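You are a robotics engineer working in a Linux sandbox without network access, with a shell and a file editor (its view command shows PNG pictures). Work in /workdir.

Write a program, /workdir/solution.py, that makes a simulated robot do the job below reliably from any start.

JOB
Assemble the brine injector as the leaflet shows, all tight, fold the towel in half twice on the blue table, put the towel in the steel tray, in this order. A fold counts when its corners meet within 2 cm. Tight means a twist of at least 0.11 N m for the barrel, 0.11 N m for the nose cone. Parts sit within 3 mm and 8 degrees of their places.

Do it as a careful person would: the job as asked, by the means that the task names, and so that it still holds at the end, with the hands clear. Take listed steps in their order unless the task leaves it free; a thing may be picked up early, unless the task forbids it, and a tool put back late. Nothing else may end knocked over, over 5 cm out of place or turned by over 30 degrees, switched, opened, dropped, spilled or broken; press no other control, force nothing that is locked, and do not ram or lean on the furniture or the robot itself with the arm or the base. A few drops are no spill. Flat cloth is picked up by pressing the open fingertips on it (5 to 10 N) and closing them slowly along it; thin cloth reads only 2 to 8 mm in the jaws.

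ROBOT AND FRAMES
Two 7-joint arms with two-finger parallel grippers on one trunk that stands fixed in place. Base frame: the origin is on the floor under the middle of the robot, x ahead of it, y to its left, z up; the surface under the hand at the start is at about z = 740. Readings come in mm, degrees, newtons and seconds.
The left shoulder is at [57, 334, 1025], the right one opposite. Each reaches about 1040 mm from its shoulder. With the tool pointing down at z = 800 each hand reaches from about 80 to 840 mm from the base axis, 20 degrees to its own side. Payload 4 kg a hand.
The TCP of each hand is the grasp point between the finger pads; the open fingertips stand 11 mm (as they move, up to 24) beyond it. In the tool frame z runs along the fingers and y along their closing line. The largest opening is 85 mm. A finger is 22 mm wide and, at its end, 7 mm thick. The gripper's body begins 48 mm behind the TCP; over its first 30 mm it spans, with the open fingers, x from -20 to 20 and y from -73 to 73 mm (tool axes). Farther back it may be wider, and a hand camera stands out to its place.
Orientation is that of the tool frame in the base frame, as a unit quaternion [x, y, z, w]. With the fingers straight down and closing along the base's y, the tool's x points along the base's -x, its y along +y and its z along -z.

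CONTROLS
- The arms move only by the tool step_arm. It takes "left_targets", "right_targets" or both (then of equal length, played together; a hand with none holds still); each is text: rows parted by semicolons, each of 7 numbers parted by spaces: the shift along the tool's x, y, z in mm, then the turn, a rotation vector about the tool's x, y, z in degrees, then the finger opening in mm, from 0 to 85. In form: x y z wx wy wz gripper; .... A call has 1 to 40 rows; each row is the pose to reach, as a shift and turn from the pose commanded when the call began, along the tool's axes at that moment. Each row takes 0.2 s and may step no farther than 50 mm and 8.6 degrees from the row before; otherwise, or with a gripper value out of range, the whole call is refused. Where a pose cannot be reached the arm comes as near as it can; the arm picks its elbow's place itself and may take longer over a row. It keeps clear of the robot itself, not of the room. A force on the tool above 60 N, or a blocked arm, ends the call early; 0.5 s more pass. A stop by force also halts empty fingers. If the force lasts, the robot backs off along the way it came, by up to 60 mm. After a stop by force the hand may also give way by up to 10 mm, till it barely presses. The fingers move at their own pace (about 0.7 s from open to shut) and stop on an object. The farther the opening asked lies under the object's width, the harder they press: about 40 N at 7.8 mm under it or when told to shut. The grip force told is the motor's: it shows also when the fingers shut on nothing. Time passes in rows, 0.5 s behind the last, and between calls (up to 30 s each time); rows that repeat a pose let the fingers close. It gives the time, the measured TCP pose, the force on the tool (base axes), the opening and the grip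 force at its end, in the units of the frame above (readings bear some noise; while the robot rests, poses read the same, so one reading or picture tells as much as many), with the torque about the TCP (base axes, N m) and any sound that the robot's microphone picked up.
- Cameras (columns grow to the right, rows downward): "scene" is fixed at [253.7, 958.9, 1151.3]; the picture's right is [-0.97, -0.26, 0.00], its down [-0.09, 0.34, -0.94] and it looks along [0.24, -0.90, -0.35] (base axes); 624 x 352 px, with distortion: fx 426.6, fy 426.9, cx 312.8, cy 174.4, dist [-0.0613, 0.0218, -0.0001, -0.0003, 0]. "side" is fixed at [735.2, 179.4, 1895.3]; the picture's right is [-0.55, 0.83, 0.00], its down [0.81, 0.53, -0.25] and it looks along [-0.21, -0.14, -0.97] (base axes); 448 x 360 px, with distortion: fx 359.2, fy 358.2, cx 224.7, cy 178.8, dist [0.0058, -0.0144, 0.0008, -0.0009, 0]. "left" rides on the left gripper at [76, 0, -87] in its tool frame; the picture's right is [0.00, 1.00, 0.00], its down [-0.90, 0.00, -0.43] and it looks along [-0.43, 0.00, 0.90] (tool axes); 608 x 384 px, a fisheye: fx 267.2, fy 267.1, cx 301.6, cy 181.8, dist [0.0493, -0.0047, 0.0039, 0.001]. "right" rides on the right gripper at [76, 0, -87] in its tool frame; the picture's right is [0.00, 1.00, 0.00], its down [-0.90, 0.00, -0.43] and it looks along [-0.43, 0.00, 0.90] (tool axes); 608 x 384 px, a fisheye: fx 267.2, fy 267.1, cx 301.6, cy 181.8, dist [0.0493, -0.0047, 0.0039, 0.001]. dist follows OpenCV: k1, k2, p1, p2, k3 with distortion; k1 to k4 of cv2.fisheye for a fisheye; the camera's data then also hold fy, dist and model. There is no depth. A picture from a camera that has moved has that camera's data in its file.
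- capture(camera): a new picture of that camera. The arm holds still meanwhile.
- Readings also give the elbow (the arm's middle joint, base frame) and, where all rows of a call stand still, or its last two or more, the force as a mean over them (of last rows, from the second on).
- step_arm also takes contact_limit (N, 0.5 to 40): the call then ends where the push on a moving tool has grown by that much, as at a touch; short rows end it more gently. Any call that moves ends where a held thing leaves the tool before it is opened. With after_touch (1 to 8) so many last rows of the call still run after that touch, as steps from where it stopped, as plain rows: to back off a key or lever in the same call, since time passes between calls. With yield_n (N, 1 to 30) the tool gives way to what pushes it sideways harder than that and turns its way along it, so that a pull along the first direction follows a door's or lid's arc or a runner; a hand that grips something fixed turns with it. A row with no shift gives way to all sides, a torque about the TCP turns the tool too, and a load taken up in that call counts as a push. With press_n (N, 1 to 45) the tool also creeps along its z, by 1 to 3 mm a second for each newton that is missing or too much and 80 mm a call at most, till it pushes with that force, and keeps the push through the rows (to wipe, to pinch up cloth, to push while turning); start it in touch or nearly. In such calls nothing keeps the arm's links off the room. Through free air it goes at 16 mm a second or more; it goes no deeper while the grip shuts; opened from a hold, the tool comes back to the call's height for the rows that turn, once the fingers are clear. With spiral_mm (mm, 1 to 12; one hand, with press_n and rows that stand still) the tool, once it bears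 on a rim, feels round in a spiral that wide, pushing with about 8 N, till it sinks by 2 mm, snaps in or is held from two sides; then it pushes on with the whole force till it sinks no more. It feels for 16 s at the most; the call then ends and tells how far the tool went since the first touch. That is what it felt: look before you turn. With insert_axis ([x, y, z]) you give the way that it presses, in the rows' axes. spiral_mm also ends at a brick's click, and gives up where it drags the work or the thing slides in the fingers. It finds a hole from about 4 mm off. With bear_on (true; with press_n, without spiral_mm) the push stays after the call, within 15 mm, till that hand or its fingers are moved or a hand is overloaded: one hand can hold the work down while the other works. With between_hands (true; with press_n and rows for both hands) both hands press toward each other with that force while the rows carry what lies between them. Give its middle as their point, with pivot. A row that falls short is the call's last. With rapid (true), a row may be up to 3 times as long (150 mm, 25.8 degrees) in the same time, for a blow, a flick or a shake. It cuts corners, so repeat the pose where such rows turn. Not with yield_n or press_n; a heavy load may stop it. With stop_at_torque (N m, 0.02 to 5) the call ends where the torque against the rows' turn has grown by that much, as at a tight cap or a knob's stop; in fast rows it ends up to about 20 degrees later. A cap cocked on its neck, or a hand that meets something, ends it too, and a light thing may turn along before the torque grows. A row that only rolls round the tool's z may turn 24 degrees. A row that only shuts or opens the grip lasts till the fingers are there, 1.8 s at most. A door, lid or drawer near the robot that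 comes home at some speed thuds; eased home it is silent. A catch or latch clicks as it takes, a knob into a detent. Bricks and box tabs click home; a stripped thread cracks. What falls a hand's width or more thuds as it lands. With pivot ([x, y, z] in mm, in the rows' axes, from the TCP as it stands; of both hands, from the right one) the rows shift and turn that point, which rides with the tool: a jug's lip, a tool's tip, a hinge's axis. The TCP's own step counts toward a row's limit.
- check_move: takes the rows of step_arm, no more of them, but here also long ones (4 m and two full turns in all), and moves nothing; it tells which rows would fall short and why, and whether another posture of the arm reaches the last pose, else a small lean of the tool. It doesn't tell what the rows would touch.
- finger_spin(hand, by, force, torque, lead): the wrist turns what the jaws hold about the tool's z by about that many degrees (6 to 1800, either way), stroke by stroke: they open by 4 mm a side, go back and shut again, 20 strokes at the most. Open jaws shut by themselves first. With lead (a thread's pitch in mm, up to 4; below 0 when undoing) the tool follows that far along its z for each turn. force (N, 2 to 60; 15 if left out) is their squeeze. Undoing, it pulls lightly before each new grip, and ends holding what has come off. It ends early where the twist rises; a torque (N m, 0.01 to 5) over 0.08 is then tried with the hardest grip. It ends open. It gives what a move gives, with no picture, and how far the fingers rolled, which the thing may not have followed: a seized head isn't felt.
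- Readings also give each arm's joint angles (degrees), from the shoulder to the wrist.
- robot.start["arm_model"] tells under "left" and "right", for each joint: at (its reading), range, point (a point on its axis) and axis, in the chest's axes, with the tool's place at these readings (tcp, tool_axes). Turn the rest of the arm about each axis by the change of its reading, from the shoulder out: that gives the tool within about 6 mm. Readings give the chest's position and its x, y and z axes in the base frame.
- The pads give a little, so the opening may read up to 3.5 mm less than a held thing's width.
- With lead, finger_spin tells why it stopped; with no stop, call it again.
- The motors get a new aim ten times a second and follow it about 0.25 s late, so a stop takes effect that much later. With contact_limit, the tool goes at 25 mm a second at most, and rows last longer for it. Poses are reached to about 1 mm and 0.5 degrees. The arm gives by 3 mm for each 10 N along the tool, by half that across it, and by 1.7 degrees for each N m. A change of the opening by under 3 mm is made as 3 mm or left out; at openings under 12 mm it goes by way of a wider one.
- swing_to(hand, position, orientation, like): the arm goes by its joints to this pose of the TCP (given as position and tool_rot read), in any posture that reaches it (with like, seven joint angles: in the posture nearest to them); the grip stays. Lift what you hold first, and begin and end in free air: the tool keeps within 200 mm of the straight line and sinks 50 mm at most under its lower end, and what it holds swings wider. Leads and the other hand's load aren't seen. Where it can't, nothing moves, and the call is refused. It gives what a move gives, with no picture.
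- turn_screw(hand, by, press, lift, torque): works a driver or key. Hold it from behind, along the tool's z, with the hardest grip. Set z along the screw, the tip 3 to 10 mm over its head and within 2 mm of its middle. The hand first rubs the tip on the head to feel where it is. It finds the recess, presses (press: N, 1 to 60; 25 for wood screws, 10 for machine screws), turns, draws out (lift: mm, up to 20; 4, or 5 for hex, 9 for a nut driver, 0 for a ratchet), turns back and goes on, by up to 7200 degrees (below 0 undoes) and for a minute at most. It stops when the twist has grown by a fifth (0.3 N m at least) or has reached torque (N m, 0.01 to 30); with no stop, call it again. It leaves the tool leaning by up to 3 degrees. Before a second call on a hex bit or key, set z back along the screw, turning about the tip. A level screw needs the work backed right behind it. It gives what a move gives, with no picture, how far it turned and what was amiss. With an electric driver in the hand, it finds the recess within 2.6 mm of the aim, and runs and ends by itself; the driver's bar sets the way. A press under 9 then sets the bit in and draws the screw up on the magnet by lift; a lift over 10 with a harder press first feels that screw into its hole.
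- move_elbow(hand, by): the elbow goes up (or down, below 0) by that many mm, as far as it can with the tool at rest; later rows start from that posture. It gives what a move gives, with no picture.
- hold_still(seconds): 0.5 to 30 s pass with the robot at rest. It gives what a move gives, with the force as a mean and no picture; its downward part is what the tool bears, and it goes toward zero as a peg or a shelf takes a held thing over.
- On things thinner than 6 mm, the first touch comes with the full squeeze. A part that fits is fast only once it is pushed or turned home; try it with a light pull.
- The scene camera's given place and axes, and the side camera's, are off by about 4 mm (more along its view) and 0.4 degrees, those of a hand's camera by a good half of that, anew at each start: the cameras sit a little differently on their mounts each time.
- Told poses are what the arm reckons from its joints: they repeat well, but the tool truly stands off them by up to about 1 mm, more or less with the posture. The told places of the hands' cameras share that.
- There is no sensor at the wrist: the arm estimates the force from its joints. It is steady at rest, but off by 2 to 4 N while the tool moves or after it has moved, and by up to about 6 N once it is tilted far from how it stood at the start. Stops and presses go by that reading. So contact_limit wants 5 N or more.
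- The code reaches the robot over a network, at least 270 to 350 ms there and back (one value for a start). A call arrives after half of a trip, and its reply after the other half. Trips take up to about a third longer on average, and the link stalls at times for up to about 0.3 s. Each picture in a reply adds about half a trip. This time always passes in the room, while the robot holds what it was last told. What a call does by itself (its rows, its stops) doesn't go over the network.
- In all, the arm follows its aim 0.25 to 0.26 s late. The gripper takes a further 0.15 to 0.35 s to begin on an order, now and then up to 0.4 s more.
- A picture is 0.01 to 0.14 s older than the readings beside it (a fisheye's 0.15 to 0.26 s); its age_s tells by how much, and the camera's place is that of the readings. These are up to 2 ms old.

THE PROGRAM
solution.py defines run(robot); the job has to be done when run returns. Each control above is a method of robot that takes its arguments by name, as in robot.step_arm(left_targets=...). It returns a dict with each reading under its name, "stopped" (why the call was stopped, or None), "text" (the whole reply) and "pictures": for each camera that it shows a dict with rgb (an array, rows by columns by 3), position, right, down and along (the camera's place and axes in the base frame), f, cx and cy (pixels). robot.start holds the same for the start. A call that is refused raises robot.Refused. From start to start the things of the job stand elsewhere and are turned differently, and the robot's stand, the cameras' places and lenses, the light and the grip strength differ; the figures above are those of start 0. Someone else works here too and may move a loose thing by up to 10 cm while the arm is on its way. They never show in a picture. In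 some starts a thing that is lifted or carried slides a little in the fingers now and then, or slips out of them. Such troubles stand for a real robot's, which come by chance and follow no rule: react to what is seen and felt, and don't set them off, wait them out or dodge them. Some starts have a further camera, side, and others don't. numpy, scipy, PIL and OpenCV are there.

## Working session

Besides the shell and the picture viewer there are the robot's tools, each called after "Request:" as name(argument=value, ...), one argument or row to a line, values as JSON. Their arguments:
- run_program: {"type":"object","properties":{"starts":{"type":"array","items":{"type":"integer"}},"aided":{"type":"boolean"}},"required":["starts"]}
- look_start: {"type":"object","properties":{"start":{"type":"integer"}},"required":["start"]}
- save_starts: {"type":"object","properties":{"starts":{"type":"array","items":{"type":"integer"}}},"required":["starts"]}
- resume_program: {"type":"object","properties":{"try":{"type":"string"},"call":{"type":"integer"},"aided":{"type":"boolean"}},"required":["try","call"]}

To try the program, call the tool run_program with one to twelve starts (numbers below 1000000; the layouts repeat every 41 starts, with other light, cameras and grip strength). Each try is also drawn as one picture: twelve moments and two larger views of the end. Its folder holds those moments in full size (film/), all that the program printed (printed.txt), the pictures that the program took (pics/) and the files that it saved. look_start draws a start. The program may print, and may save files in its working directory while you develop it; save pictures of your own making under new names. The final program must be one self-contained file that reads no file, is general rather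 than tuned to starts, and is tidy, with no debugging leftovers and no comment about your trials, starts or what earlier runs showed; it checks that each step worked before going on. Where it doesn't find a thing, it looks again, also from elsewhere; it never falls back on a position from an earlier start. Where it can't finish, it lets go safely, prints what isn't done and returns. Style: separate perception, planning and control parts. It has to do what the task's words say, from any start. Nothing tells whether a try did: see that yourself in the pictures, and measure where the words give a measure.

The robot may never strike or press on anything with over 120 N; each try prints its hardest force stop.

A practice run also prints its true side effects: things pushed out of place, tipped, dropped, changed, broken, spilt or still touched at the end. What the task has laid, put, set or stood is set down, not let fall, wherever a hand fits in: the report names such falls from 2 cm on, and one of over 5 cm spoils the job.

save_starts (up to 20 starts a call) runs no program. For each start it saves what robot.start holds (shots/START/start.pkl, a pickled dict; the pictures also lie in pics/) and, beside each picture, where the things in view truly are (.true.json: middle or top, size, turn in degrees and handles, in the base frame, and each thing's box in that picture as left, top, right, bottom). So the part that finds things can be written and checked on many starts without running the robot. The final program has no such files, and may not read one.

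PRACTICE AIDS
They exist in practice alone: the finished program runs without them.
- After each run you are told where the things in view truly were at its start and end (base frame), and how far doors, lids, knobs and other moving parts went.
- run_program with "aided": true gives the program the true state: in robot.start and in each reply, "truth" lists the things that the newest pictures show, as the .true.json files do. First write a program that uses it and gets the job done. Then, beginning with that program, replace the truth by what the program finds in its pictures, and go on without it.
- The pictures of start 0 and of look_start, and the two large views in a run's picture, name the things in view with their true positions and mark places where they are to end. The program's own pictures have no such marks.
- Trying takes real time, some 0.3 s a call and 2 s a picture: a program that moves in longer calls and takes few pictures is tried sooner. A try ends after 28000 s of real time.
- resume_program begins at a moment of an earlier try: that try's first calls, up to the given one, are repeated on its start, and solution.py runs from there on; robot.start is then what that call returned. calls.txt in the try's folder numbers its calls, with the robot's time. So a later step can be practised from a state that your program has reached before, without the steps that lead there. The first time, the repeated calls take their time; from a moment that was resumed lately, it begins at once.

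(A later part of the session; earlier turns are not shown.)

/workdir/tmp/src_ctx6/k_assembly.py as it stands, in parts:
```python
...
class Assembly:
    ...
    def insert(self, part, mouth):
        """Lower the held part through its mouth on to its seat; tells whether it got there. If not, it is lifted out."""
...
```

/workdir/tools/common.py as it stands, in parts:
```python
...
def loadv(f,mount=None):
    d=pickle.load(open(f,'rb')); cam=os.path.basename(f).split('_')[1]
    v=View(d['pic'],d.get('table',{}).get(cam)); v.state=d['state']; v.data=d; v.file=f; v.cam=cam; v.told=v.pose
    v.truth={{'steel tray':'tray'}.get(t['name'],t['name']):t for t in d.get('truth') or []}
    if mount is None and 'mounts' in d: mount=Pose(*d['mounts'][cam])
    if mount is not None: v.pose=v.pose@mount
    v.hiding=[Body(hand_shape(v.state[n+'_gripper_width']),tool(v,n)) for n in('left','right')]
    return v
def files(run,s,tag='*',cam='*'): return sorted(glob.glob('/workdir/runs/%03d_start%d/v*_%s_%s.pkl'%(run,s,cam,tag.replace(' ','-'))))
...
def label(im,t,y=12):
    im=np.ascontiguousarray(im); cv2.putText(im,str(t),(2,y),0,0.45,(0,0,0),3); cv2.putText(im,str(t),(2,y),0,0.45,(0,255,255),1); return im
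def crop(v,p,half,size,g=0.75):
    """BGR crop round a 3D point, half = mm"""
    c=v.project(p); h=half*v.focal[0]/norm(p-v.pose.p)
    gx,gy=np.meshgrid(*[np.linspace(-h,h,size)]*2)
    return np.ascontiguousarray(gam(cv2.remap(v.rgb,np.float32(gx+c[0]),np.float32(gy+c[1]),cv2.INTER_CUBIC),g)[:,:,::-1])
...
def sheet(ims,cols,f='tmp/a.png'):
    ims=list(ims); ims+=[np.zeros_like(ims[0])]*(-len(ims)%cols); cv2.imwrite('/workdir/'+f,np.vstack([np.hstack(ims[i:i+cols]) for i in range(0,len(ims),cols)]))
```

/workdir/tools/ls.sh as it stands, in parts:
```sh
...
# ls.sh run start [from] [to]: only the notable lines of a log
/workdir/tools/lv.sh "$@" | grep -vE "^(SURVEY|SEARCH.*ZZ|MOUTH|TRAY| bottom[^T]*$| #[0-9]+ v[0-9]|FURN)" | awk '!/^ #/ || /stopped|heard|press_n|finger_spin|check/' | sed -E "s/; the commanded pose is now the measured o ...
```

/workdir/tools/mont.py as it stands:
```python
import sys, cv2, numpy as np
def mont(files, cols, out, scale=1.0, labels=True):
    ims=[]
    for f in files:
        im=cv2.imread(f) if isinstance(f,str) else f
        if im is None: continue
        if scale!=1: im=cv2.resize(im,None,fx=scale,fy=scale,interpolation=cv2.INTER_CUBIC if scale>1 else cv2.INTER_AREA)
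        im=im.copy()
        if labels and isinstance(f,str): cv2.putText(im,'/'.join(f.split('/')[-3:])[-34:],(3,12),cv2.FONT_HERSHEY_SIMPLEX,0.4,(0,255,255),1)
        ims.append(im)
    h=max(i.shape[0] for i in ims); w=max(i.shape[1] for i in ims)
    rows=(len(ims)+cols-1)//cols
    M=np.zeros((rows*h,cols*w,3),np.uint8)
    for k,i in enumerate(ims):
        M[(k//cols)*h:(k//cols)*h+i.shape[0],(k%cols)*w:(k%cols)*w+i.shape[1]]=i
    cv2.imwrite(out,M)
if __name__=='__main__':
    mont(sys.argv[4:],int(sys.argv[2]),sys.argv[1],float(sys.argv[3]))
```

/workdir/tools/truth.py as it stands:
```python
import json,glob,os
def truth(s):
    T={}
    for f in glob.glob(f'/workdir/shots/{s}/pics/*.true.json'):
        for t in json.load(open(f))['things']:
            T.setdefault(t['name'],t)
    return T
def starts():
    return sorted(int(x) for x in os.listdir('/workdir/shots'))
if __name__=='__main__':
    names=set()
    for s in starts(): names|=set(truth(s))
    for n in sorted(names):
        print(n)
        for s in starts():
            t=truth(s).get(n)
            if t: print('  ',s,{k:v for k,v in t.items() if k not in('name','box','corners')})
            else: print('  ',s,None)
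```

```bash
cd /workdir && for s in 0 1 3 9 10 14; do echo "--- $s"; grep "SURVEY.* stand" runs/010_start$s/log.txt | cut -c1-200; awk '/===== plunger seat/,/===== dose collar seat/' runs/010_start$s/log.txt | grep -E "HELD|MOUTH|TOUCH|went since|INSERT|SEATED|PRINT" | sed -E 's/known.*cpu [0-9.]+//; s/.*went since/ went/' | cut -c1-200; done
```

```text
--- 0
SURVEY t=38 stand [615.6 171.1 780.5] [-0.  0.  1.] -
HELD plunger [631.7 171.2 892. ] [-0.  0.  1.] sup 0.51 change [ 0.5  0.2 -1.8] [0.  0.1 0.3] off [ -1.3  -0.1 -10.3]  truth [631.0, 171.0, 891.0] t0 y-93 z[831.0, 950.0]
MOUTH [630.6 171.  822.2]
   bottom [630.7 172.   25.6] TOUCH
 went the first touch: [-0.2, 0.1, -0.9] 
INSERT False [629.4 172.9  85.2]
HELD plunger [631.2 170.8 890.8] [ 0. -0.  1.] sup 0.54 change [ 0.4 -0.  -1. ] [-0.1 -0.5  0.2] off [ 0.   0.3 -9.1]  truth [630.0, 170.0, 888.0] t0 y-90 z[829.0, 948.0]
MOUTH [630.6 171.  822.2]
   bottom [631.8 170.3  14.2] TOUCH
INSERT True [631.8 170.3  14.2]
SEATED plunger [631.3 170.7  10.8] rise -0.4 sup 0.71 truth [630.0, 170.0, 811.0] t0 y-90 z[752.0, 871.0]
--- 1
SURVEY t=39 stand [564.7 169.7 780.5] [-0. -0.  1.] -
HELD plunger [578.9 169.5 890.5] [0. 0. 1.] sup 0.48 change [-1.  -0.1 -0.1] [-0.  -0.4 -0.5] off [ 1.2  0.4 -8.7]  truth [579.0, 169.0, 890.0] t0 y88 z[830.0, 949.0]
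MOUTH [579.7 169.7 822.2]
   bottom [577.9 170.4  24.3] TOUCH
 went the first touch: [-0.5, 0.0, -1.5] 
INSERT False [577.7 170.5  87.6]
HELD plunger [581.6 170.1 891.8] [-0.1 -0.   1. ] sup 0.41 change [ 2.2  0.2 -1.3] [-0.1  3.5 -1.3] off [ -5.2  -2.2 -10.2]  truth [582.0, 170.0, 891.0] t5 y92 z[830.0, 952.0]
HELD plunger [580.2 169.6 890.5] [0. 0. 1.] sup 0.50 change [ 0.4 -0.1  0.6] [ 0.2  0.  -0.4] off [-0.3  0.1 -8.8]  truth [580.0, 170.0, 889.0] t1 y90 z[829.0, 949.0]
MOUTH [579.7 169.7 822.2]
   bottom [580.2 169.9  13.1] TOUCH
INSERT True [580.2 169.9  13.1]
SEATED plunger [580.4 169.4  10.1] rise -1.2 sup 0.62 truth [580.0, 170.0, 811.0] t0 y90 z[752.0, 871.0]
--- 3
SURVEY t=41 stand [564.6 170.5 780.9] [-0.  0.  1.] -
HELD plunger [580.2 170.8 892.9] [ 0. -0.  1.] sup 0.60 change [ 0.6 -0.4 -2.1] [ 0.2 -0.7 -0.8] off [  0.1  -1.  -10.7]  truth [580.0, 171.0, 891.0] t0 y-89 z[831.0, 950.0]
MOUTH [579.6 170.3 822.7]
   bottom [578.6 171.7  26.2] TOUCH
 went the first touch: [1.0, -3.9, -12.0] stopped in row 2 (left hand): it sank and bears again, or is held from two sides; the commanded pose is now the measured one 
INSERT True [579.5 170.   14. ]
SEATED plunger [579.9 169.8  12.8] rise 1.1 sup 0.65 truth [580.0, 169.0, 811.0] t0 y-90 z[752.0, 871.0]
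--- 9
SURVEY t=39 stand [715.6 170.1 783.2] [ 0. -0.  1.] -
HELD plunger [730.5 170.4 892.9] [ 0. -0.  1.] sup 0.66 change [ 0.8  0.5 -0.4] [-0.1  0.4 -0.4] off [ 0.4 -0.6 -8.5]  truth [729.0, 171.0, 893.0] t0 y-91 z[833.0, 952.0]
MOUTH [730.6 170.  825. ]
INSERT False [730.5 169.8  89.2]
HELD plunger [729.7 171.5 894. ] [-0. -0.  1.] sup 0.63 change [ 1.4 -0.7 -1.4] [ 0.1 -0.   0.2] off [ 0.7 -1.7 -9.6]  truth [730.0, 170.0, 893.0] t0 y-91 z[833.0, 952.0]
MOUTH [730.6 170.  825. ]
   bottom [730.8 169.6  24.9] TOUCH
 went the first touch: [-1.5, 2.0, -1.4] 
INSERT False [727.8 170.3  86.2]
HELD plunger [732.  167.6 891.4] [-0.  0.  1.] sup 0.52 change [-3.5  0.   1.8] [-0.2 -2.6 -0.4] off [-2.5  4.5 -7. ]  truth [731.0, 168.0, 892.0] t3 y-91 z[831.0, 952.0]
HELD plunger [730.3 170.1 893.9] [-0. -0.  1.] sup 0.66 change [0.6 0.2 0.2] [ 0.1  0.2 -0.5] off [ 0.3 -0.5 -9.4]  truth [729.0, 170.0, 894.0] t0 y-91 z[834.0, 954.0]
MOUTH [730.6 170.  825. ]
   bottom [731.3 170.4  24.2] TOUCH
 went the first touch: [-0.1, -0.3, -2.3] 
INSERT False [729.6 170.5  86.6]
HELD plunger [729.5 173.6 891.3] [ 0. -0.  1.] sup 0.41 change [3.7 0.4 1.1] [0.2 3.  0.2] off [ 2.6 -6.3 -6.9]  truth [729.0, 173.0, 893.0] t4 y-90 z[832.0, 955.0]
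HELD plunger [730.  168.6 892.5] [0. 0. 1.] sup 0.45 change [-0.3 -0.4  0.8] [ 0.4 -0.   0. ] off [ 1.   1.6 -8.1]  truth [729.0, 169.0, 896.0] t1 y-90 z[836.0, 956.0]
MOUTH [730.6 170.  825. ]
   bottom [730.9 169.4  20.8] TOUCH
 went the first touch: [-2.7, -5.4, -9.2] stopped in row 2 (left hand): it sank and bears again, or is held from two sides; the commanded pose is now the measured one 
INSERT True [736.1 162.4  11.8]
SEATED plunger [731.1 169.4  13. ] rise -1.0 sup 0.53 truth [730.0, 169.0, 811.0] t0 y-90 z[752.0, 871.0]
--- 10
SURVEY t=39 stand [664.4 170.5 780.3] [-0.  0.  1.] -
HELD plunger [680.3 171.5 889.4] [-0. -0.  1.] sup 0.60 change [-0.3  0.4  1.3] [-0.2  0.1  0.2] off [-1.4 -1.2 -7.9]  truth [680.0, 171.0, 892.0] t1 y-91 z[832.0, 951.0]
MOUTH [679.4 170.6 822. ]
   bottom [681.5 169.7  21.5] TOUCH
 went the first touch: [0.3, -0.1, -1.7] 
INSERT False [680.2 171.   84.1]
HELD plunger [678.4 172.7 890.9] [ 0. -0.  1.] sup 0.54 change [ 2.2  0.1 -0.7] [ 0.1  1.7 -0.5] off [ 2.  -3.7 -9.4]  truth [678.0, 172.0, 893.0] t2 y-89 z[833.0, 954.0]
HELD plunger [679.2 170.3 891.1] [ 0. -0.  1.] sup 0.56 change [-0.5  0.3 -0.4] [ 0.   0.5 -0.6] off [ 0.7  0.1 -9.5]  truth [679.0, 170.0, 893.0] t0 y-89 z[833.0, 952.0]
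MOUTH [679.4 170.6 822. ]
   bottom [679.4 170.8  10. ] TOUCH
INSERT True [679.4 170.8  10. ]
SEATED plunger [679.6 170.3  11.2] rise 0.2 sup 0.63 truth [680.0, 170.0, 811.0] t0 y-90 z[752.0, 871.0]
--- 14
SURVEY t=38 stand [566.5 170.4 780.8] [-0.  0.  1.] -
HELD plunger [581.3 170.6 887.9] [-0.  0.  1.] sup 0.62 change [-0.4 -0.1  3.1] [ 0.1 -0.   0.4] off [ 0.2  0.1 -5.8]  truth [580.0, 171.0, 892.0] t1 y-90 z[833.0, 952.0]
MOUTH [581.5 170.5 822.6]
   bottom [581.8 170.   19.7] TOUCH
 went the first touch: [0.9, -2.0, -12.1] stopped in row 2 (left hand): it sank and bears again, or is held from two sides; the commanded pose is now the measured one 
INSERT True [583.4 169.3   7.6]
SEATED plunger [582.3 169.6  12.5] rise 0.9 sup 0.78 truth [580.0, 169.0, 811.0] t0 y-90 z[752.0, 871.0]
```

```bash
cd /workdir && cat runs/0{06,07,10}_start*/log.txt | grep -E "^  #" | sed -E 's/.* q[0-9]+ //; s/[-0-9.]+/N/g' | sort | uniq -c | sort -rn | grep -v "pkl" | head -40 | cut -c1-330; grep -h -A14 "INSERT True" runs/010_start{14,1}/log.txt | grep -B3 -A8 "snap" | cut -c1-250 | head -70
```

```text
   1474  
    132  dq N
     48 stopped in row N (left hand): the force on the tool changed by as much as was asked; the commanded pose now lies on the row's line, as far along as the tool got 
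     31   #N step_arm t=N l [N N N] F[N N  N] wN  left joints allow a turn about the tool's z of: [N, N] 
     26   #N step_arm t=N l [N N N] F[N  N  N] wN  left joints allow a turn about the tool's z of: [N, N] 
     23   #N check right hand would fall short: row N, N, N, N (row N: joint N, N at its end (N is at the shoulder); short by N mm and N degrees; another posture of the arm reaches the last pose)
     20   #N swing_to t=N l [N N N] F[N N  N] wN   dq N
     18   #N step_arm t=N l [N N N] F[N N N] wN  left joints allow a turn about the tool's z of: [N, N] 
     17   #N step_arm t=N l [N N N] F[ N N  N] wN  left joints allow a turn about the tool's z of: [N, N] 
     15   #N step_arm t=N l [N N N] F[ N N N] wN  left joints allow a turn about the tool's z of: [N, N] 
     14 the left tool went since the first touch: [N, N, N] 
     14   #N swing_to t=N l [N N N] F[N  N  N] wN   dq N
     14   #N step_arm t=N l [N N N] F[N  N N] wN  left joints allow a turn about the tool's z of: [N, N] 
     13   #N step_arm t=N l [N N N] F[N N  N] wN {'contact_limit': N} left joints allow a turn about the tool's z of: [N, N] 
     13   #N step_arm t=N l [N N N] F[N  N  N] wN {'contact_limit': N} left joints allow a turn about the tool's z of: [N, N] 
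     12   #N swing_to t=N l [N N N] F[ N N  N] wN   dq N
     12   #N step_arm t=N l [N N N] F[ N N N] wN  left joints allow a turn about the tool's z of: [N, N] stops so far: N, the hardest at N N 
     10   #N step_arm t=N l [N N N] F[ N  N N] wN  left joints allow a turn about the tool's z of: [N, N] 
      9   #N swing_to t=N l [N N N] F[N N N] wN   dq N
      9   #N step_arm t=N l [N N N] F[ N N N] wN {'contact_limit': N} left joints allow a turn about the tool's z of: [N, N] stops so far: N, the hardest at N N 
      8   #N step_arm t=N l [N N N] F[N N N] wN {'contact_limit': N} left joints allow a turn about the tool's z of: [N, N] 
      8   #N step_arm t=N l [N N N] F[N N  N] wN {'contact_limit': N} left joints allow a turn about the tool's z of: [N, N] stopped in row N (left hand): the force on the tool changed by as much as was asked; the commanded pose now lies on the row's line, as far along as the tool got 
      8   #N step_arm t=N l [N N N] F[ N N  N] wN {'contact_limit': N} left joints allow a turn about the tool's z of: [N, N] 
      7 the left tool went since the first touch: [N, N, N] stopped in row N (left hand): it sank and bears again, or is held from two sides; the commanded pose is now the measured one 
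      7   #N swing_to t=N r [N N N] F[ N N  N] wN   dq N
      7   #N swing_to t=N l [N N N] F[ N N N] wN   dq N
      7   #N step_arm t=N l [N N N] F[N N N] wN  left joints allow a turn about the tool's z of: [N, N] stops so far: N, the hardest at N N 
      7   #N step_arm t=N l [N N N] F[ N N  N] wN {'contact_limit': N} left joints allow a turn about the tool's z of: [N, N] stopped in row N (left hand): the force on the tool changed by as much as was asked; the commanded pose now lies on the row's line, as far along as the tool got 
      7   #N step_arm t=N l [N N N] F[ N N  N] wN  left joints allow a turn about the tool's z of: [N, N] stops so far: N, the hardest at N N 
      7   #N step_arm t=N l [N N  N] F[N N N] wN  left joints allow a turn about the tool's z of: [N, N] 
      6 stopped in row N (left hand): the held thing left the tool; the commanded pose is now the measured one 
      6   #N check left hand would fall short: row N, N, N, N (row N: joint N, N at its end (N is at the shoulder); short by N mm and N degrees; another posture of the arm reaches the last pose)
      5 heard: snap 
      5 fingers rolled: N strokes: N 
      5   #N swing_to t=N r [N  N N] F[ N N N] wN   dq N
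      5   #N swing_to t=N r [ N N  N] F[ N N N] wN   dq N
      5   #N step_arm t=N l [N N N] F[N N N] wN {'contact_limit': N} left joints allow a turn about the tool's z of: [N, N] stops so far: N, the hardest at N N 
      5   #N step_arm t=N l [N N N] F[N N  N ] wN  left joints allow a turn about the tool's z of: [N, N] 
      5   #N step_arm t=N l [N  N N] F[N  N  N] wN  left joints allow a turn about the tool's z of: [N, N] 
      5   #N check right hand would fall short: row N, N, N, N, N, N, N, N, N, N, N, N, N, N, N, N, N, N, N, N, N, N, N, N, N, N, N, N, N, N, N, N, N, N (row N: the arm would meet the robot's body; short by N mm and N degrees; another posture of the arm reaches the last pose)
--
INSERT True [583.1 169.  121. ]
  #275 step_arm t=632.8 l [582.1 168.6 889.5] F[-4.5  1.5 15.1] w25.6 {'contact_limit': 18} rows 8 q0  
  #276 step_arm t=635.8 l [583.1 168.5 883.5] F[-5.3  1.9 23.8] w25.2 {'contact_limit': 28} rows 11 q1 heard: snap 
  #277 step_arm t=639.4 l [585.1 167.8 867.7] F[-2.8  1.  23. ] w24.8 {'contact_limit': 38} rows 14 q2  
PRINT The piston was pressed with 38 N, but no click was heard
PRESSED clicks 0 [586.9 168.   98.7]
  #278 step_arm t=642.0 l [584.9 168.1 867.2] F[ 0.  -0.7  0.6] w38.8  rows 4 q0  
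  #279 step_arm t=644.0 l [581.2 168.9 897.2] F[ 0.6 -1.1 -0.7] w38.8  rows 6 q4  
  #280 v060_left_piston-done.pkl
  #281 v061_right_piston-done.pkl
SEATED piston [580.7 169.6 119.7] rise -0.7 sup 0.96 truth [580.0, 169.0, 868.0] t0 y153 z[859.0, 878.0]
--
  #177 step_arm t=384.4 l [328.1 161.4 813.6] F[0.4 0.4 0.5] w38.8  rows 13 q32  
--
INSERT True [578.1 174.9 120.8]
  #199 step_arm t=439.3 l [578.  174.7 889.1] F[-0.4 -5.7 19.3] w25.6 {'contact_limit': 18} rows 8 q0 heard: snap 
  #200 step_arm t=442.3 l [578.7 174.3 883.1] F[-1.9 -5.7 29. ] w25.6 {'contact_limit': 28} rows 11 q1  
  #201 step_arm t=446.0 l [578.8 176.  866.5] F[ 0.  -4.5 29.5] w25.2 {'contact_limit': 38} rows 14 q2  
PRINT The piston was pressed with 38 N, but no click was heard
PRESSED clicks 0 [579.9 173.5  96.4]
  #202 step_arm t=448.8 l [579.8 175.7 865.8] F[ 0.9 -1.2  0.1] w38.8  rows 4 q0  
  #203 step_arm t=450.8 l [572.4 183.6 892. ] F[ 0.2 -1.1 -1.3] w38.8  rows 6 q4  
  #204 v054_left_piston-done.pkl
  #205 v055_right_piston-done.pkl
--
--
INSERT True [579.2 171.7 168.8]
  #292 step_arm t=787.8 l [580.6 172.3 937.1] F[-0.6  0.5 14.8] w14.0 {'contact_limit': 18} rows 8 q0  
  #293 step_arm t=790.9 l [580.7 171.7 930.6] F[-1.2  0.2 22.9] w13.6 {'contact_limit': 28} rows 11 q1 heard: snap 
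  #294 step_arm t=794.5 l [582.  171.1 929.8] F[-5.   1.3 47.2] w14.0 {'contact_limit': 38} rows 14 q0  
PRINT The needle was pressed with 38 N, but no click was heard
PRESSED clicks 0 [582.  170.3 161.1]
  #295 step_arm t=797.4 l [581.2 171.5 930.1] F[ 0.5 -0.5  0.2] w27.6  rows 4 q0  
  #296 step_arm t=800.2 l [578.4 172.5 982.1] F[1.4 0.9 0.1] w27.6  rows 10 q7  
  #297 v072_left_needle-done.pkl
  #298 v073_right_needle-done.pkl
SEATED needle [580.  171.2 166.9] rise -0.0 sup 0.64 truth [580.0, 171.0, 938.0] t0 y-120 z[907.0, 969.0]
```

```bash
cd /workdir && sed -n 1,110p src/h_plan.py; grep -n "def \|^class " src/a_geom.py
```

```text
# ---------------------------------------------------------------------------
# Planning: room for the arms
# ---------------------------------------------------------------------------

@functools.lru_cache(maxsize=64)
def hand_balls(opening):
    """The hand as rows of (x, y, z, radius) in the tool frame."""
    half, tip = opening / 2, fingertip(opening)
    knuckle = np.linspace((16, -80), (half + 8, tip - 42), 4)
    coupler = np.linspace((half + 25, tip - 47), (57 + opening / 10, -68 - opening / 5), 3)
    side = np.concatenate([
        lattice((-11, -5.5, 0, 5.5, 11), (half, half + 6.8), [tip], [0]),
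        lattice((-7.8, -2.6, 2.6, 7.8), [half + 3.4], tip - vec(4, 10, 17, 25, 33), [3.4]),
        lattice((-4, 4), [half + 7], tip - vec(11.5, 19, 27, 35), [5.5]),
        lattice((-6, 6), half + vec(9, 16, 25), [tip - 43], [8]),
        [(x, y, z, 6) for x in (-13, 0, 13) for y, z in knuckle],
        [(x, y, z, 9) for x in (-5, 5) for y, z in coupler],
        [(0, 10, -64, 16), (0, 24, -82, 21), (52, 27, -155, 22)]])
    middle = [(0, 0, -64, 16), (0, 0, -126, 43), (0, 0, -165, 42), (0, 0, -205, 48), (0, 0, -255, 48),
              (0, 0, -309, 52), (82, 0, -99, 26), (55, 0, -112, 18), (52, 0, -155, 22)]
    return np.concatenate([side, side * [1, -1, 1, 1], middle])


def placed(balls, p, R):
    """The balls at each of several poses."""
    centres = balls[:, :3] @ R.transpose(0, 2, 1) + p[:, None]
    return np.concatenate([centres, np.broadcast_to(balls[:, 3:], centres.shape[:2] + (1,))], -1)


def placed_at(balls, poses):
    return placed(balls, np.array([pose.p for pose in poses]), np.array([pose.R for pose in poses]))


def link_balls(skeleton):
    """Upper arm and forearm as balls, for rows of (shoulder, elbow, wrist)."""
    shares = np.linspace(0.2, 1, 6)[:, None]
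    centres = np.concatenate([skeleton[:, [i]] + shares * (skeleton[:, [i + 1]] - skeleton[:, [i]]) for i in (0, 1)], 1)
    return np.concatenate([centres, np.full(centres.shape[:2] + (1,), 58.0)], -1)


def gaps(balls, bodies, limit=50.0):
    """Each ball's distance from the nearest of the bodies, up to a limit."""
    x, y, z, radii = np.ascontiguousarray(balls.reshape(-1, 4).T)
    result, reach = np.full(len(radii), float(limit)), radii + limit
    for body in bodies:
        corners = body.pose @ body.shape.vertices
        near = np.flatnonzero(z - reach < corners[:, 2].max())
        for values, low, high in zip((x, y), corners.min(0), corners.max(0)):
            near = near[np.abs(values[near] - (low + high) / 2) < (high - low) / 2 + reach[near]]
        if len(near):
            distances = body.distance(np.stack([x[near], y[near], z[near]], -1)) - radii[near]
            result[near] = np.minimum(result[near], distances)
    return result.reshape(balls.shape[:-1])


class Arm:
    """One arm as last read. Its load is a body in the tool frame; its mount corrects the camera's told pose."""

    def __init__(self, start, name):
        self.name, self.kinematics = name, Kinematics(start, name)
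        self.opening, self.load, self.mount = 85.0, None, Pose(np.zeros(3))
        self.bound_for = []
        self.read(start)

    def read(self, reply):
        self.pose = Pose(reply[self.name + "_position"], Rotation.from_quat(reply[self.name + "_tool_rot"]).as_matrix())
        self.joints = np.array(reply[self.name + "_joint angles"], float)
        self.force = np.array(reply[self.name + "_ft_force"], float)
        self.width = float(reply[self.name + "_gripper_width"])

    @contextlib.contextmanager
    def imagined(self, pose, joints, bound_for=()):
        """Let the arm count as standing elsewhere for a while."""
        real, self.pose, self.joints, self.bound_for = (self.pose, self.joints, self.bound_for), pose, joints, bound_for
        try:
            yield
        finally:
            self.pose, self.joints, self.bound_for = real

    def balls(self):
        """The hand and its load in the tool frame."""
        hand = hand_balls(self.width)
        if self.load is None:
            return hand
        points = self.load.pose @ self.load.shape.samples(14)
        return np.concatenate([hand, np.pad(points, ((0, 0), (0, 1)))])

    def bulk(self, poses, joints, opening):
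        """The whole arm, coarsely, at each of these poses."""
        side = opening / 2
        hand = np.concatenate([hand_balls(opening)[-8:], lattice([0], (-1, 1), [0], [0]) * (side + 8) + (0, 0, 2, 22),
                               lattice([0], (-1, 1), (-70, -32), [30]) * (1, 28 + side / 3, 1, 1)])
        return np.concatenate([placed_at(hand, poses), link_balls(self.kinematics.forward(joints)[2])], 1)

    def claimed(self):
        """The room that the arm takes up where it is and where it is bound for."""
        return self.bulk(*zip((self.pose, self.joints), *self.bound_for), self.width).reshape(-1, 4)

    def sweep(self, start, end, step):
        """Tool positions, tool orientations and skeletons on the way through the joints between two (pose, joints)."""
        shares = spaced(0, 1, step / max(np.abs(end[1] - start[1]).max(), 16))[:, None]
        p, R, skeleton = self.kinematics.forward(start[1] + shares * (end[1] - start[1]))
        errors = [rotvec(R[i].T @ stop[0].R) for i, stop in ((0, start), (-1, end))]
        return (p + (1 - shares) * (start[0].p - p[0]) + shares * (end[0].p - p[-1]),
                R @ from_rotvec((1 - shares) * errors[0] + shares * errors[1]), skeleton)


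def apart(balls, others):
21:def vec(*values):
25:def unit(v):
30:def norm(v):
34:def wrap(angle, period=360.0):
38:def heading(angle):
43:def bearing(v):
47:def turn(axis, angle):
51:def rotvec(R):
55:def from_rotvec(w):
59:def angle_between(a, b):
63:def align(a, b):
69:def down(yaw=0.0, pitch=0.0):
74:class Pose:
75:    def __init__(self, p, R=None):
79:    def __matmul__(self, other):
84:    def inverse(self):
87:    def shifted(self, shift):
90:    def turned(self, R, about=None):
94:    def towards(self, other, share):
98:    def gap(self, other):
```

```bash
cd /workdir && sed -n 1,200p tools/common.py | grep -n "^def " ; ls runs/0{06,10}_start*/v*barrel-{look,align,done}.pkl | head -60; sed -n '/^def crop/,/^def /p' tools/common.py; sed -n '/^def sheet/,/^def /p' tools/common.py
```

```text
8:def tool(v,n): return Pose(v.state[n+'_position'],Rotation.from_quat(v.state[n+'_tool_rot']).as_matrix())
9:def loadv(f,mount=None):
17:def files(run,s,tag='*',cam='*'): return sorted(glob.glob('/workdir/runs/%03d_start%d/v*_%s_%s.pkl'%(run,s,cam,tag.replace(' ','-'))))
18:def runstarts(run): return sorted(int(d.split('start')[1]) for d in glob.glob('/workdir/runs/%03d_start*'%run))
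19:def start_views(s,run=None):
24:def rectify(v,origin,ax,ay,w,h,s):
29:def save(f,rgb): cv2.imwrite(f,np.ascontiguousarray(rgb[:,:,::-1]))
30:def grid(im,s,x0,y0,step=20):
37:def gam(im,g=0.6): return (255*(im/255.)**g).astype(np.uint8)
38:def label(im,t,y=12):
40:def crop(v,p,half,size,g=0.75):
45:def draw(v,bodies,p,half,size,g=0.75):
53:def overlay(s,scale=4,pad=14,size=None):
64:def tune(build,d,free,reach=(4,3,2,1.5,1.5),verbose=True):
84:def true_body(t):
90:def true_scene(s):
100:def show_outline(o,c,half=200,size=390,truth=None):
111:def sheet(ims,cols,f='tmp/a.png'):
runs/006_start0/v062_left_barrel-look.pkl
runs/006_start0/v063_left_barrel-look.pkl
runs/006_start0/v064_left_barrel-align.pkl
runs/006_start0/v065_right_barrel-align.pkl
runs/006_start0/v066_left_barrel-align.pkl
runs/006_start0/v067_right_barrel-align.pkl
runs/006_start0/v068_left_barrel-align.pkl
runs/006_start0/v069_right_barrel-align.pkl
runs/006_start0/v071_right_barrel-done.pkl
runs/006_start0/v072_left_barrel-done.pkl
runs/006_start1/v060_left_barrel-look.pkl
runs/006_start1/v061_left_barrel-look.pkl
runs/006_start1/v062_left_barrel-align.pkl
runs/006_start1/v063_right_barrel-align.pkl
runs/006_start1/v064_left_barrel-align.pkl
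runs/006_start1/v065_right_barrel-align.pkl
runs/006_start1/v067_right_barrel-done.pkl
runs/006_start1/v068_left_barrel-done.pkl
runs/006_start17/v056_left_barrel-look.pkl
runs/006_start17/v057_left_barrel-look.pkl
runs/006_start17/v058_left_barrel-align.pkl
runs/006_start17/v059_right_barrel-align.pkl
runs/006_start17/v060_left_barrel-align.pkl
runs/006_start17/v061_right_barrel-align.pkl
runs/006_start17/v063_right_barrel-done.pkl
runs/006_start17/v064_left_barrel-done.pkl
runs/010_start1/v056_left_barrel-look.pkl
runs/010_start1/v057_left_barrel-look.pkl
runs/010_start1/v058_left_barrel-align.pkl
runs/010_start1/v059_right_barrel-align.pkl
runs/010_start1/v060_left_barrel-done.pkl
runs/010_start1/v061_right_barrel-done.pkl
runs/010_start10/v059_left_barrel-look.pkl
runs/010_start10/v060_left_barrel-look.pkl
runs/010_start10/v061_left_barrel-align.pkl
runs/010_start10/v062_right_barrel-align.pkl
runs/010_start10/v063_left_barrel-done.pkl
runs/010_start10/v064_right_barrel-done.pkl
runs/010_start14/v062_left_barrel-look.pkl
runs/010_start14/v063_left_barrel-look.pkl
runs/010_start14/v064_left_barrel-align.pkl
runs/010_start14/v065_right_barrel-align.pkl
def crop(v,p,half,size,g=0.75):
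    """BGR crop round a 3D point, half = mm"""
    c=v.project(p); h=half*v.focal[0]/norm(p-v.pose.p)
    gx,gy=np.meshgrid(*[np.linspace(-h,h,size)]*2)
    return np.ascontiguousarray(gam(cv2.remap(v.rgb,np.float32(gx+c[0]),np.float32(gy+c[1]),cv2.INTER_CUBIC),g)[:,:,::-1])
def draw(v,bodies,p,half,size,g=0.75):
def sheet(ims,cols,f='tmp/a.png'):
    ims=list(ims); ims+=[np.zeros_like(ims[0])]*(-len(ims)%cols); cv2.imwrite('/workdir/'+f,np.vstack([np.hstack(ims[i:i+cols]) for i in range(0,len(ims),cols)]))
```

```bash
cd /workdir && cat > tmp/b1.py <<'E'
import sys; sys.path.insert(0,'tools')
from common import *
import pickle
ims=[]
for run,s in ((6,0),(6,1),(6,17),(10,1),(10,10),(10,14)):
    fs=files(run,s,'barrel-look')[-2:]+files(run,s,'barrel-align')[-2:]+files(run,s,'barrel-done')[-2:]
    for f in fs:
        d=pickle.load(open(f,'rb')); v=loadv(f)
        t=[t for t in d['truth'] if t['name']=='barrel']
        if t: c=np.array(t[0]['centre'],float); 
        ims.append(label(crop(v,c,55,250,0.8),'%d/%d %s'%(run,s,t and (t[0]['tilt'],t[0]['yaw']))))
    ims+= [np.zeros_like(ims[0])]*(-len(ims)%6)
sheet(ims,6)
E
rm -f tmp/a.png; python tmp/b1.py
```

```text
(no output)
```

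View /workdir/tmp/a.png

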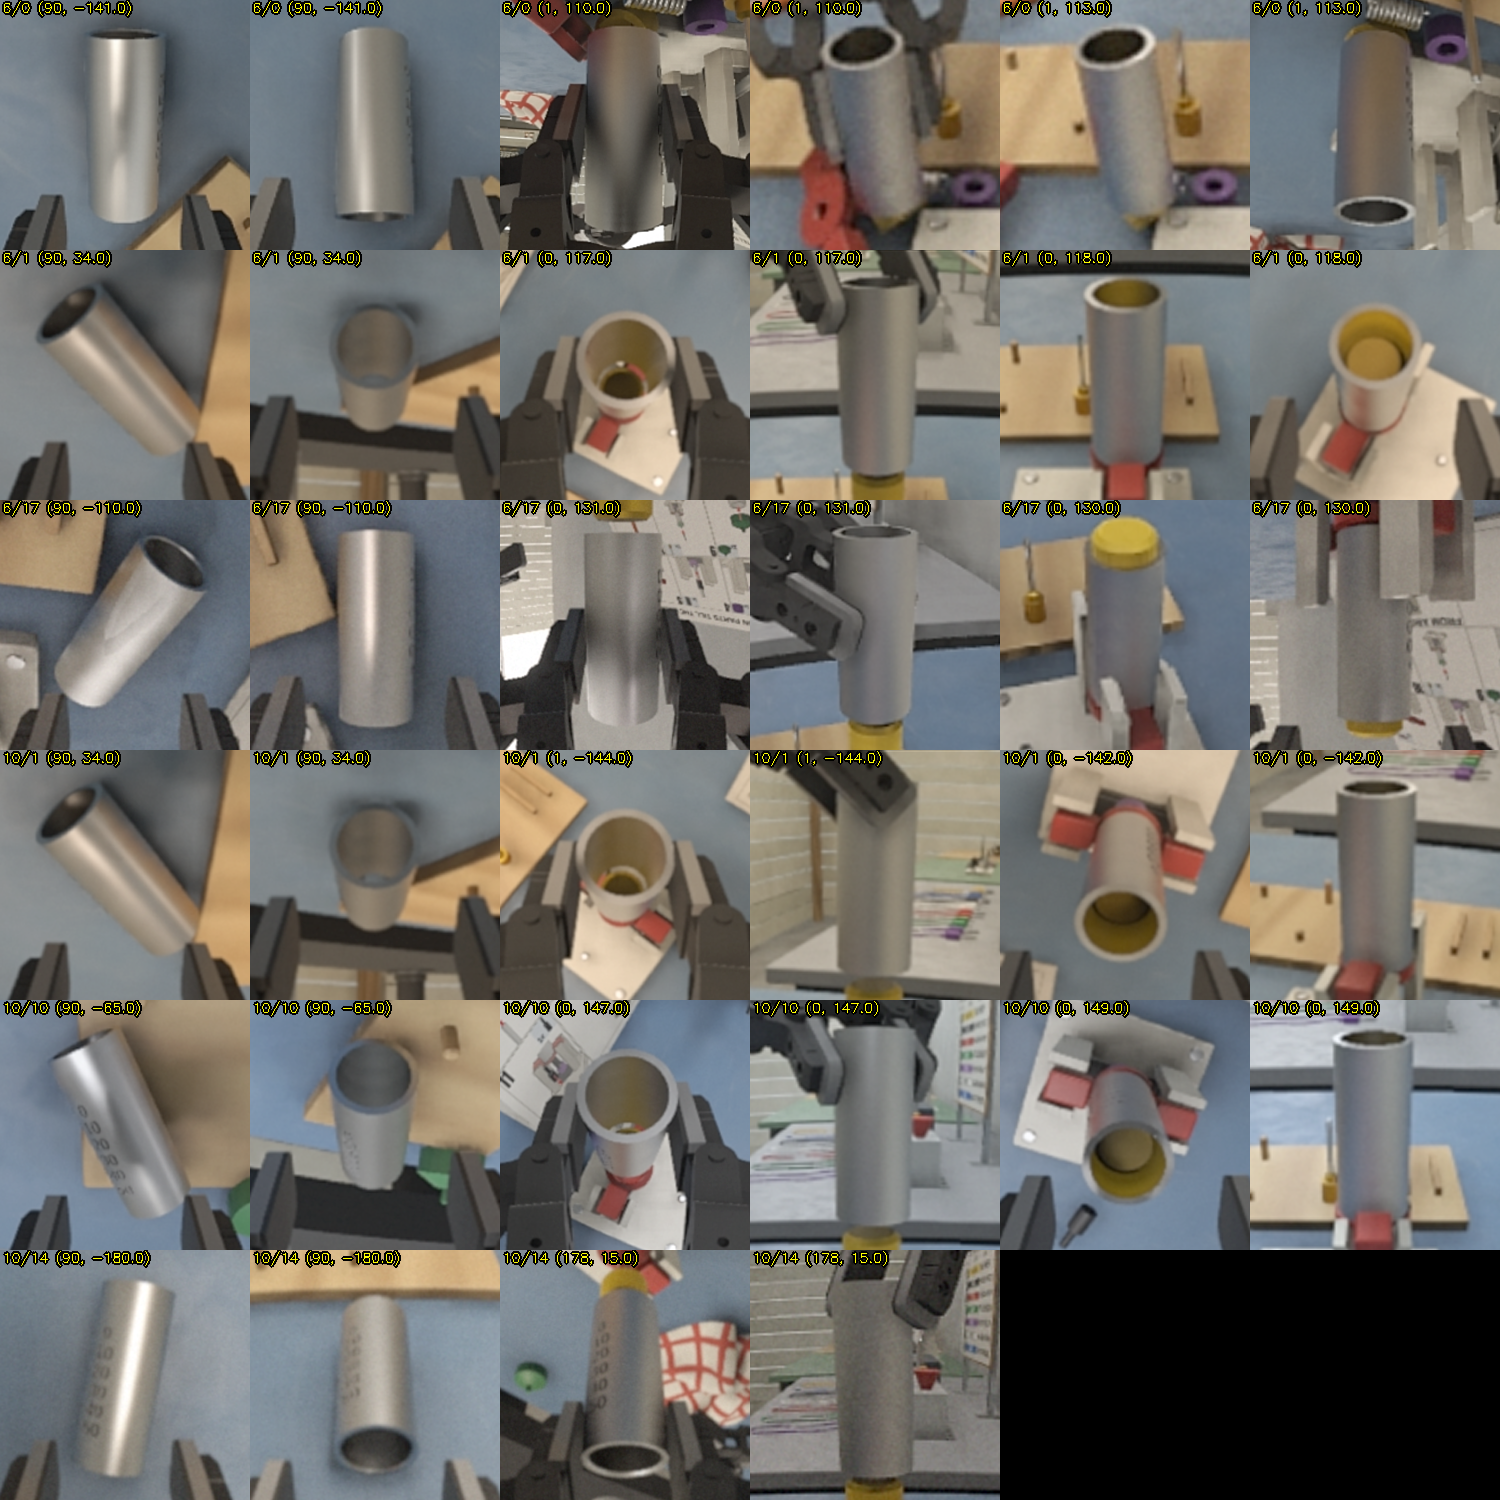

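```bash
cd /workdir && for s in 3 9; do echo "--- $s"; awk '/===== dose collar seat/,0' runs/010_start$s/log.txt | grep -E "=====|HELD|TOUCH|went since|INSERT|SEATED|PRINT|MOUTH|STEP|left the tool" | sed -E 's/cpu [0-9.]+//; s/.*went since/ went/; s/; the commanded pose.*//; s/ z\[.*//; s/pick z.*//; s/change .*off/off/' | cut -c1-190; done
```

```text
--- 3
===== dose collar seat t=130
STEP  left dose collar seat (0, 12) hold [-4.   0.  29.5] costs [1.1 0.4 2.3] open 34.0 34.0 
STEP  left dose collar seat (0, 12) hold [-4.3  0.  31. ] costs [1.5 0.1 1.1] open 34.0 34.0 
  #61 step_arm t=158.1 l [512.1 149.5 916.5] F[-1.3  1.9  0.1] w0.0 r [617.2  29.2 860.2] F[ 0.  -1.5  0.8] w85.2  rows 16 q44 stopped in row 12 (left hand): the held thing left the tool
PRINT At the dose collar: the left hand lost what it held
STEP  left dose collar seat (0, -12) hold [ 4.3  0.  31. ] costs [1.5 3.6 1.1] open 34.0 34.0 
HELD dose collar [578.4 171.6 886.9] [ 0. -0.  1.] sup 0.84 off [ 1.4 -2.8 -9.4] known [0.66, 0.62, 0.65, 0.75]  truth [579.0, 171.0, 886.0] t1 y-116
HELD dose collar [579.1 168.4 886.5] [0. 0. 1.] sup 0.85 off [ 0.3  4.5 -8.4] known [0.66, 0.66, 0.61, 0.8]  truth [580.0, 168.0, 886.0] t1 y-115
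HELD dose collar [579.8 173.8 887. ] [-0. -0.  1.] sup 0.75 off [-0.2 -3.8 -8.7] known [0.68, 0.62, 0.64, 0.81]  truth [580.0, 173.0, 886.0] t1 y-116
MOUTH [579.6 170.  871.3]
INSERT True [578.3 168.5  54.5]
SEATED dose collar [578.8 169.3  28.5] rise 0.2 sup 0.80 truth [579.0, 169.0, 775.0] t0 y-125
===== return spring seat t=224
STEP  left return spring seat (0, 12) hold [-4.1  0.  40.2] costs [0.6 0.  2.1] open 26.5 26.5 
HELD return spring [579.6 170.4 893.7] [ 0. -0.  1.] sup 0.53 off [-0.4 -0.  -8.4] known [0.74, 0.61, 0.5, 0.75]  truth [579.0, 171.0, 893.0] t1 y-9
MOUTH [579.2 170.4 871.3]
INSERT True [581.7 169.5  48. ]
SEATED return spring [580.1 169.6  44. ] rise 1.7 sup 0.41 truth [580.0, 169.0, 796.0] t0 y-20
===== winged cap seat t=270
STEP  left winged cap seat (90, 0) hold [ 0.   0.  25.2] costs [2.  1.3 0. ] open 49.0 49.0 
HELD winged cap [578.3 171.3 887. ] [ 0. -0.  1.] sup 0.75 off [ 1.1 -4.1 -9.2] known [0.73, 0.66, 0.11, 0.64]  truth [579.0, 170.0, 887.0] t4 y-91
HELD winged cap [579.5 166.7 886.6] [0. 0. 1.] sup 0.71 off [-0.3  3.2 -7.3] known [0.71, 0.64, 0.0, 0.72]  truth [581.0, 166.0, 887.0] t3 y-90
HELD winged cap [579.1 169.9 888.7] [-0.  0.  1.] sup 0.73 off [  0.3  -2.3 -13.1] known [0.86, 0.64, 0.09, 0.7]  truth [580.0, 169.0, 888.0] t2 y-91
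MOUTH [579.4 167.6 868.1]
   bottom [579.2 169.3  70.9] TOUCH
INSERT True [579.2 169.3  70.9]
SEATED winged cap [579.8 170.7  67.3] rise 0.1 sup 0.66 truth [580.0, 169.0, 817.0] t0 y-90
===== piston seat t=325
STEP  left piston seat (0, 0) hold [ 0.   0.  28.6] costs [0.4 0.1 0. ] open 39.0 39.0 
PRINT At the piston: swing_to was refused: it found no way there; nothing moved
STEP  left piston seat (0, 0) hold [ 0.   0.  28.6] costs [0.4 0.1 0. ] open 39.0 39.0 
PRINT At the piston: swing_to was refused: it found no way there; nothing moved
STEP  left piston seat (0, 0) hold [ 0.   0.  28.6] costs [0.4 0.1 0. ] open 39.0 39.0 
PRINT At the piston: swing_to was refused: it found no way there; nothing moved
STEP  left piston seat (0, 0) hold [ 0.   0.  28.6] costs [0.4 0.1 0. ] open 39.0 39.0 
  #227 step_arm t=475.4 l [556.3 280.5 900.1] F[ 1.2  0.5 -0.2] w0.0  rows 19 q84 heard: thud stopped in row 12 (left hand): the held thing left the tool
PRINT At the piston: the left hand lost what it held
STEP  left piston seat (0, 90) hold [-22.1   0.    7. ] costs [2.4 1.1 0. ] open 39.0 39.0 
HELD piston [579.7 170.1 888.9] [0. 0. 1.] sup 0.71 off [ 0.4 -1.  -8.7] known [0.53, 0.57, 0.38, 0.12]  truth [580.0, 171.0, 888.0] t1 y-71
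MOUTH [580.1 169.1 870.7]
   bottom [578.8 169.4 120.9] TOUCH
INSERT True [578.8 169.4 120.9]
  #267 step_arm t=543.5 l [559.8 153.1 836.4] F[-0.1  1.2  0.8] w0.0 {'contact_limit': 38} rows 14 q1 stopped in row 13 (left hand): the held thing left the tool
PRINT At the piston: the left hand lost what it held
STEP  left piston seat (0, 0) hold [ 0.   0.  31.5] costs [0.7 0.2 0. ] open 39.0 39.0 
STEP  left piston seat (0, -70) hold [19.4  0.  19.4] costs [2.1 0.8 0. ] open 39.0 39.0 
STEP  left piston seat (0, -55) hold [16.9  0.  20.1] costs [1.7 2.7 0. ] open 39.0 39.0 
STEP  left piston seat (0, 12) hold [-4.  0. 27.] costs [0.6 0.2 0. ] open 39.0 39.0 
STEP  left piston seat (0, 45) hold [-13.5   0.   17.7] costs [1.4 4.8 0. ] open 39.0 39.0 
PRINT time up
--- 9
===== dose collar seat t=258
STEP  left dose collar seat (0, 12) hold [-4.3  0.  31. ] costs [1.5 0.1 0.4] open 34.0 34.0 
STEP  left dose collar seat (0, 12) hold [-4.3  0.  31. ] costs [1.5 0.1 0.4] open 34.0 34.0 
HELD dose collar [731.2 168.2 890.2] [-0.   0.1  1. ] sup 0.71 off [ -0.2   3.9 -11.7] known [0.78, 0.85, 0.59, 0.67]  truth [731.0, 170.0, 888.0] t1 y24
HELD dose collar [731.  172.6 887. ] [-0.  0.  1.] sup 0.85 off [ 0.1 -3.1 -7.4] known [0.79, 0.87, 0.51, 0.74]  truth [730.0, 173.0, 885.0] t4 y24
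HELD dose collar [730.1 168.5 889.2] [-0.  0.  1.] sup 0.82 off [  1.    1.9 -10. ] known [0.76, 0.86, 0.62, 0.7]  truth [730.0, 170.0, 887.0] t4 y24
MOUTH [731.2 170.3 872.2]
   bottom [731.8 170.3 133.9] TOUCH
 went the first touch: [-1.2, -1.4, -79.8] 
INSERT True [731.4 168.6  54.1]
SEATED dose collar [731.2 169.9  30.4] rise 1.1 sup 0.63 truth [731.0, 171.0, 775.0] t0 y28
===== return spring seat t=338
STEP  left return spring seat (0, 12) hold [-2.6  0.  40.4] costs [0.6 0.2 2.1] open 26.5 26.5 
STEP  left return spring seat (0, 12) hold [-2.6  0.  40.4] costs [0.6 0.  2.1] open 26.5 26.5 
PRINT At the return spring: swing_to was refused: it found no way there; nothing moved
STEP  left return spring seat (0, -12) hold [ 2.6  0.  40.4] costs [0.6 0.  2.1] open 26.5 26.5 
HELD return spring [730.8 176.3 897.5] [ 0.  -0.5  0.9] sup 0.41 off [  0.5 -15.  -12.8] known [0.78, 0.83, 0.64, 0.88]  truth [730.0, 169.0, 895.0] t0 y115
MOUTH None
PRINT At the return spring: the return spring has slid too far in the fingers
STEP  left return spring seat (0, -12) hold [ 2.6  0.  40.4] costs [0.6 0.  2.1] open 26.5 26.5 
STEP  left return spring aside (0, 24) hold [-15.6   0.   31.8] costs [2.4 2.  3.7] open 26.5 26.5 
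STEP  left return spring seat (0, 12) hold [-2.6  0.  40.4] costs [0.6 0.1 2.1] open 26.5 26.5 
HELD return spring [731.3 168.9 896.2] [-0.  0.  1.] sup 0.38 off [ -0.2   1.5 -10.1] known [0.77, 0.87, 0.54, 0.78]  truth [731.0, 166.0, 891.0] t37 y-59
MOUTH [731.2 170.3 872.2]
   bottom [731.6 170.5 136.9] TOUCH
 went the first touch: [-1.4, -0.2, -0.1] 
INSERT False [730.2 169.6 136.7]
HELD return spring [731.1 171.2 896.2] [ 0. -0.  1.] sup 0.35 off [-0.9 -1.8 -9.4] known [0.78, 0.88, 0.59, 0.79]  truth [730.0, 167.0, 891.0] t38 y-59
MOUTH [730.2 169.4 872.7]
   bottom [730.7 169.1 137.3] TOUCH
 went the first touch: [-0.1, 0.2, -0.2] 
INSERT False [730.6 169.6 137.2]
HELD return spring [730.6 168.5 898.4] [ 0. -0.  1.] sup 0.44 off [  0.5   1.7 -12.5] known [0.8, 0.84, 0.65, 0.79]  truth [730.0, 165.0, 892.0] t38 y-59
MOUTH [731.1 170.2 872. ]
   bottom [732.9 170.1 138.1] TOUCH
 went the first touch: [-0.4, 0.4, -0.1] 
INSERT False [731.6 170.5 137.8]
HELD return spring [730.4 169.9 894.9] [-0.  0.  1.] sup 0.41 off [ 0.2 -0.2 -7.8] known [0.72, 0.7, 0.5, 0.8]  truth [730.0, 167.0, 890.0] t38 y-59
MOUTH [730.7 169.6 873. ]
   bottom [732.4 169.8 136.4] TOUCH
 went the first touch: [-0.9, -0.1, -0.2] 
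INSERT False [730.4 170.1 136.2]
PRINT At the return spring: the return spring does not go on
STEP  left return spring seat (0, -12) hold [ 2.6  0.  40.4] costs [0.6 0.  2.1] open 26.5 26.5 
PRINT At the return spring: the hand got no hold of the return spring
STEP  left return spring seat (0, -12) hold [ 2.6  0.  40.4] costs [0.6 0.  2.1] open 26.5 26.5 
STEP  left return spring seat (0, 12) hold [-9.5  0.  38.9] costs [1.2 0.8 5.3] open 26.5 26.5 
HELD return spring [729.6 170.3 897.6] [ 0. -0.  1.] sup 0.53 off [  1.1  -1.2 -11. ] known [0.74, 0.9, 0.36, 0.79]  truth [729.0, 169.0, 893.0] t14 y-64
MOUTH [730.6 169.1 872.6]
   bottom [732.3 165.2  60.1] TOUCH
INSERT True [732.3 165.2  60.1]
SEATED return spring [730.7 169.1  53.4] rise 9.8 sup 0.26 truth [731.0, 143.0, 787.0] t76 y-147
PRINT At the return spring: the return spring is not on its seat
STEP  left return spring aside (0, -90) hold [22.6  0.  14. ] costs [ 2.3  0.2 30.2] open 26.5 26.5 
STEP  left return spring seat (0, 12) hold [-4.1  0.  40.2] costs [0.6 0.4 2.2] open 26.5 26.5 
STEP  left return spring aside () hold [-22.   8.  14.] costs [ 9.   4.4 30.2] open 41.0 41.0 
PRINT time up
```

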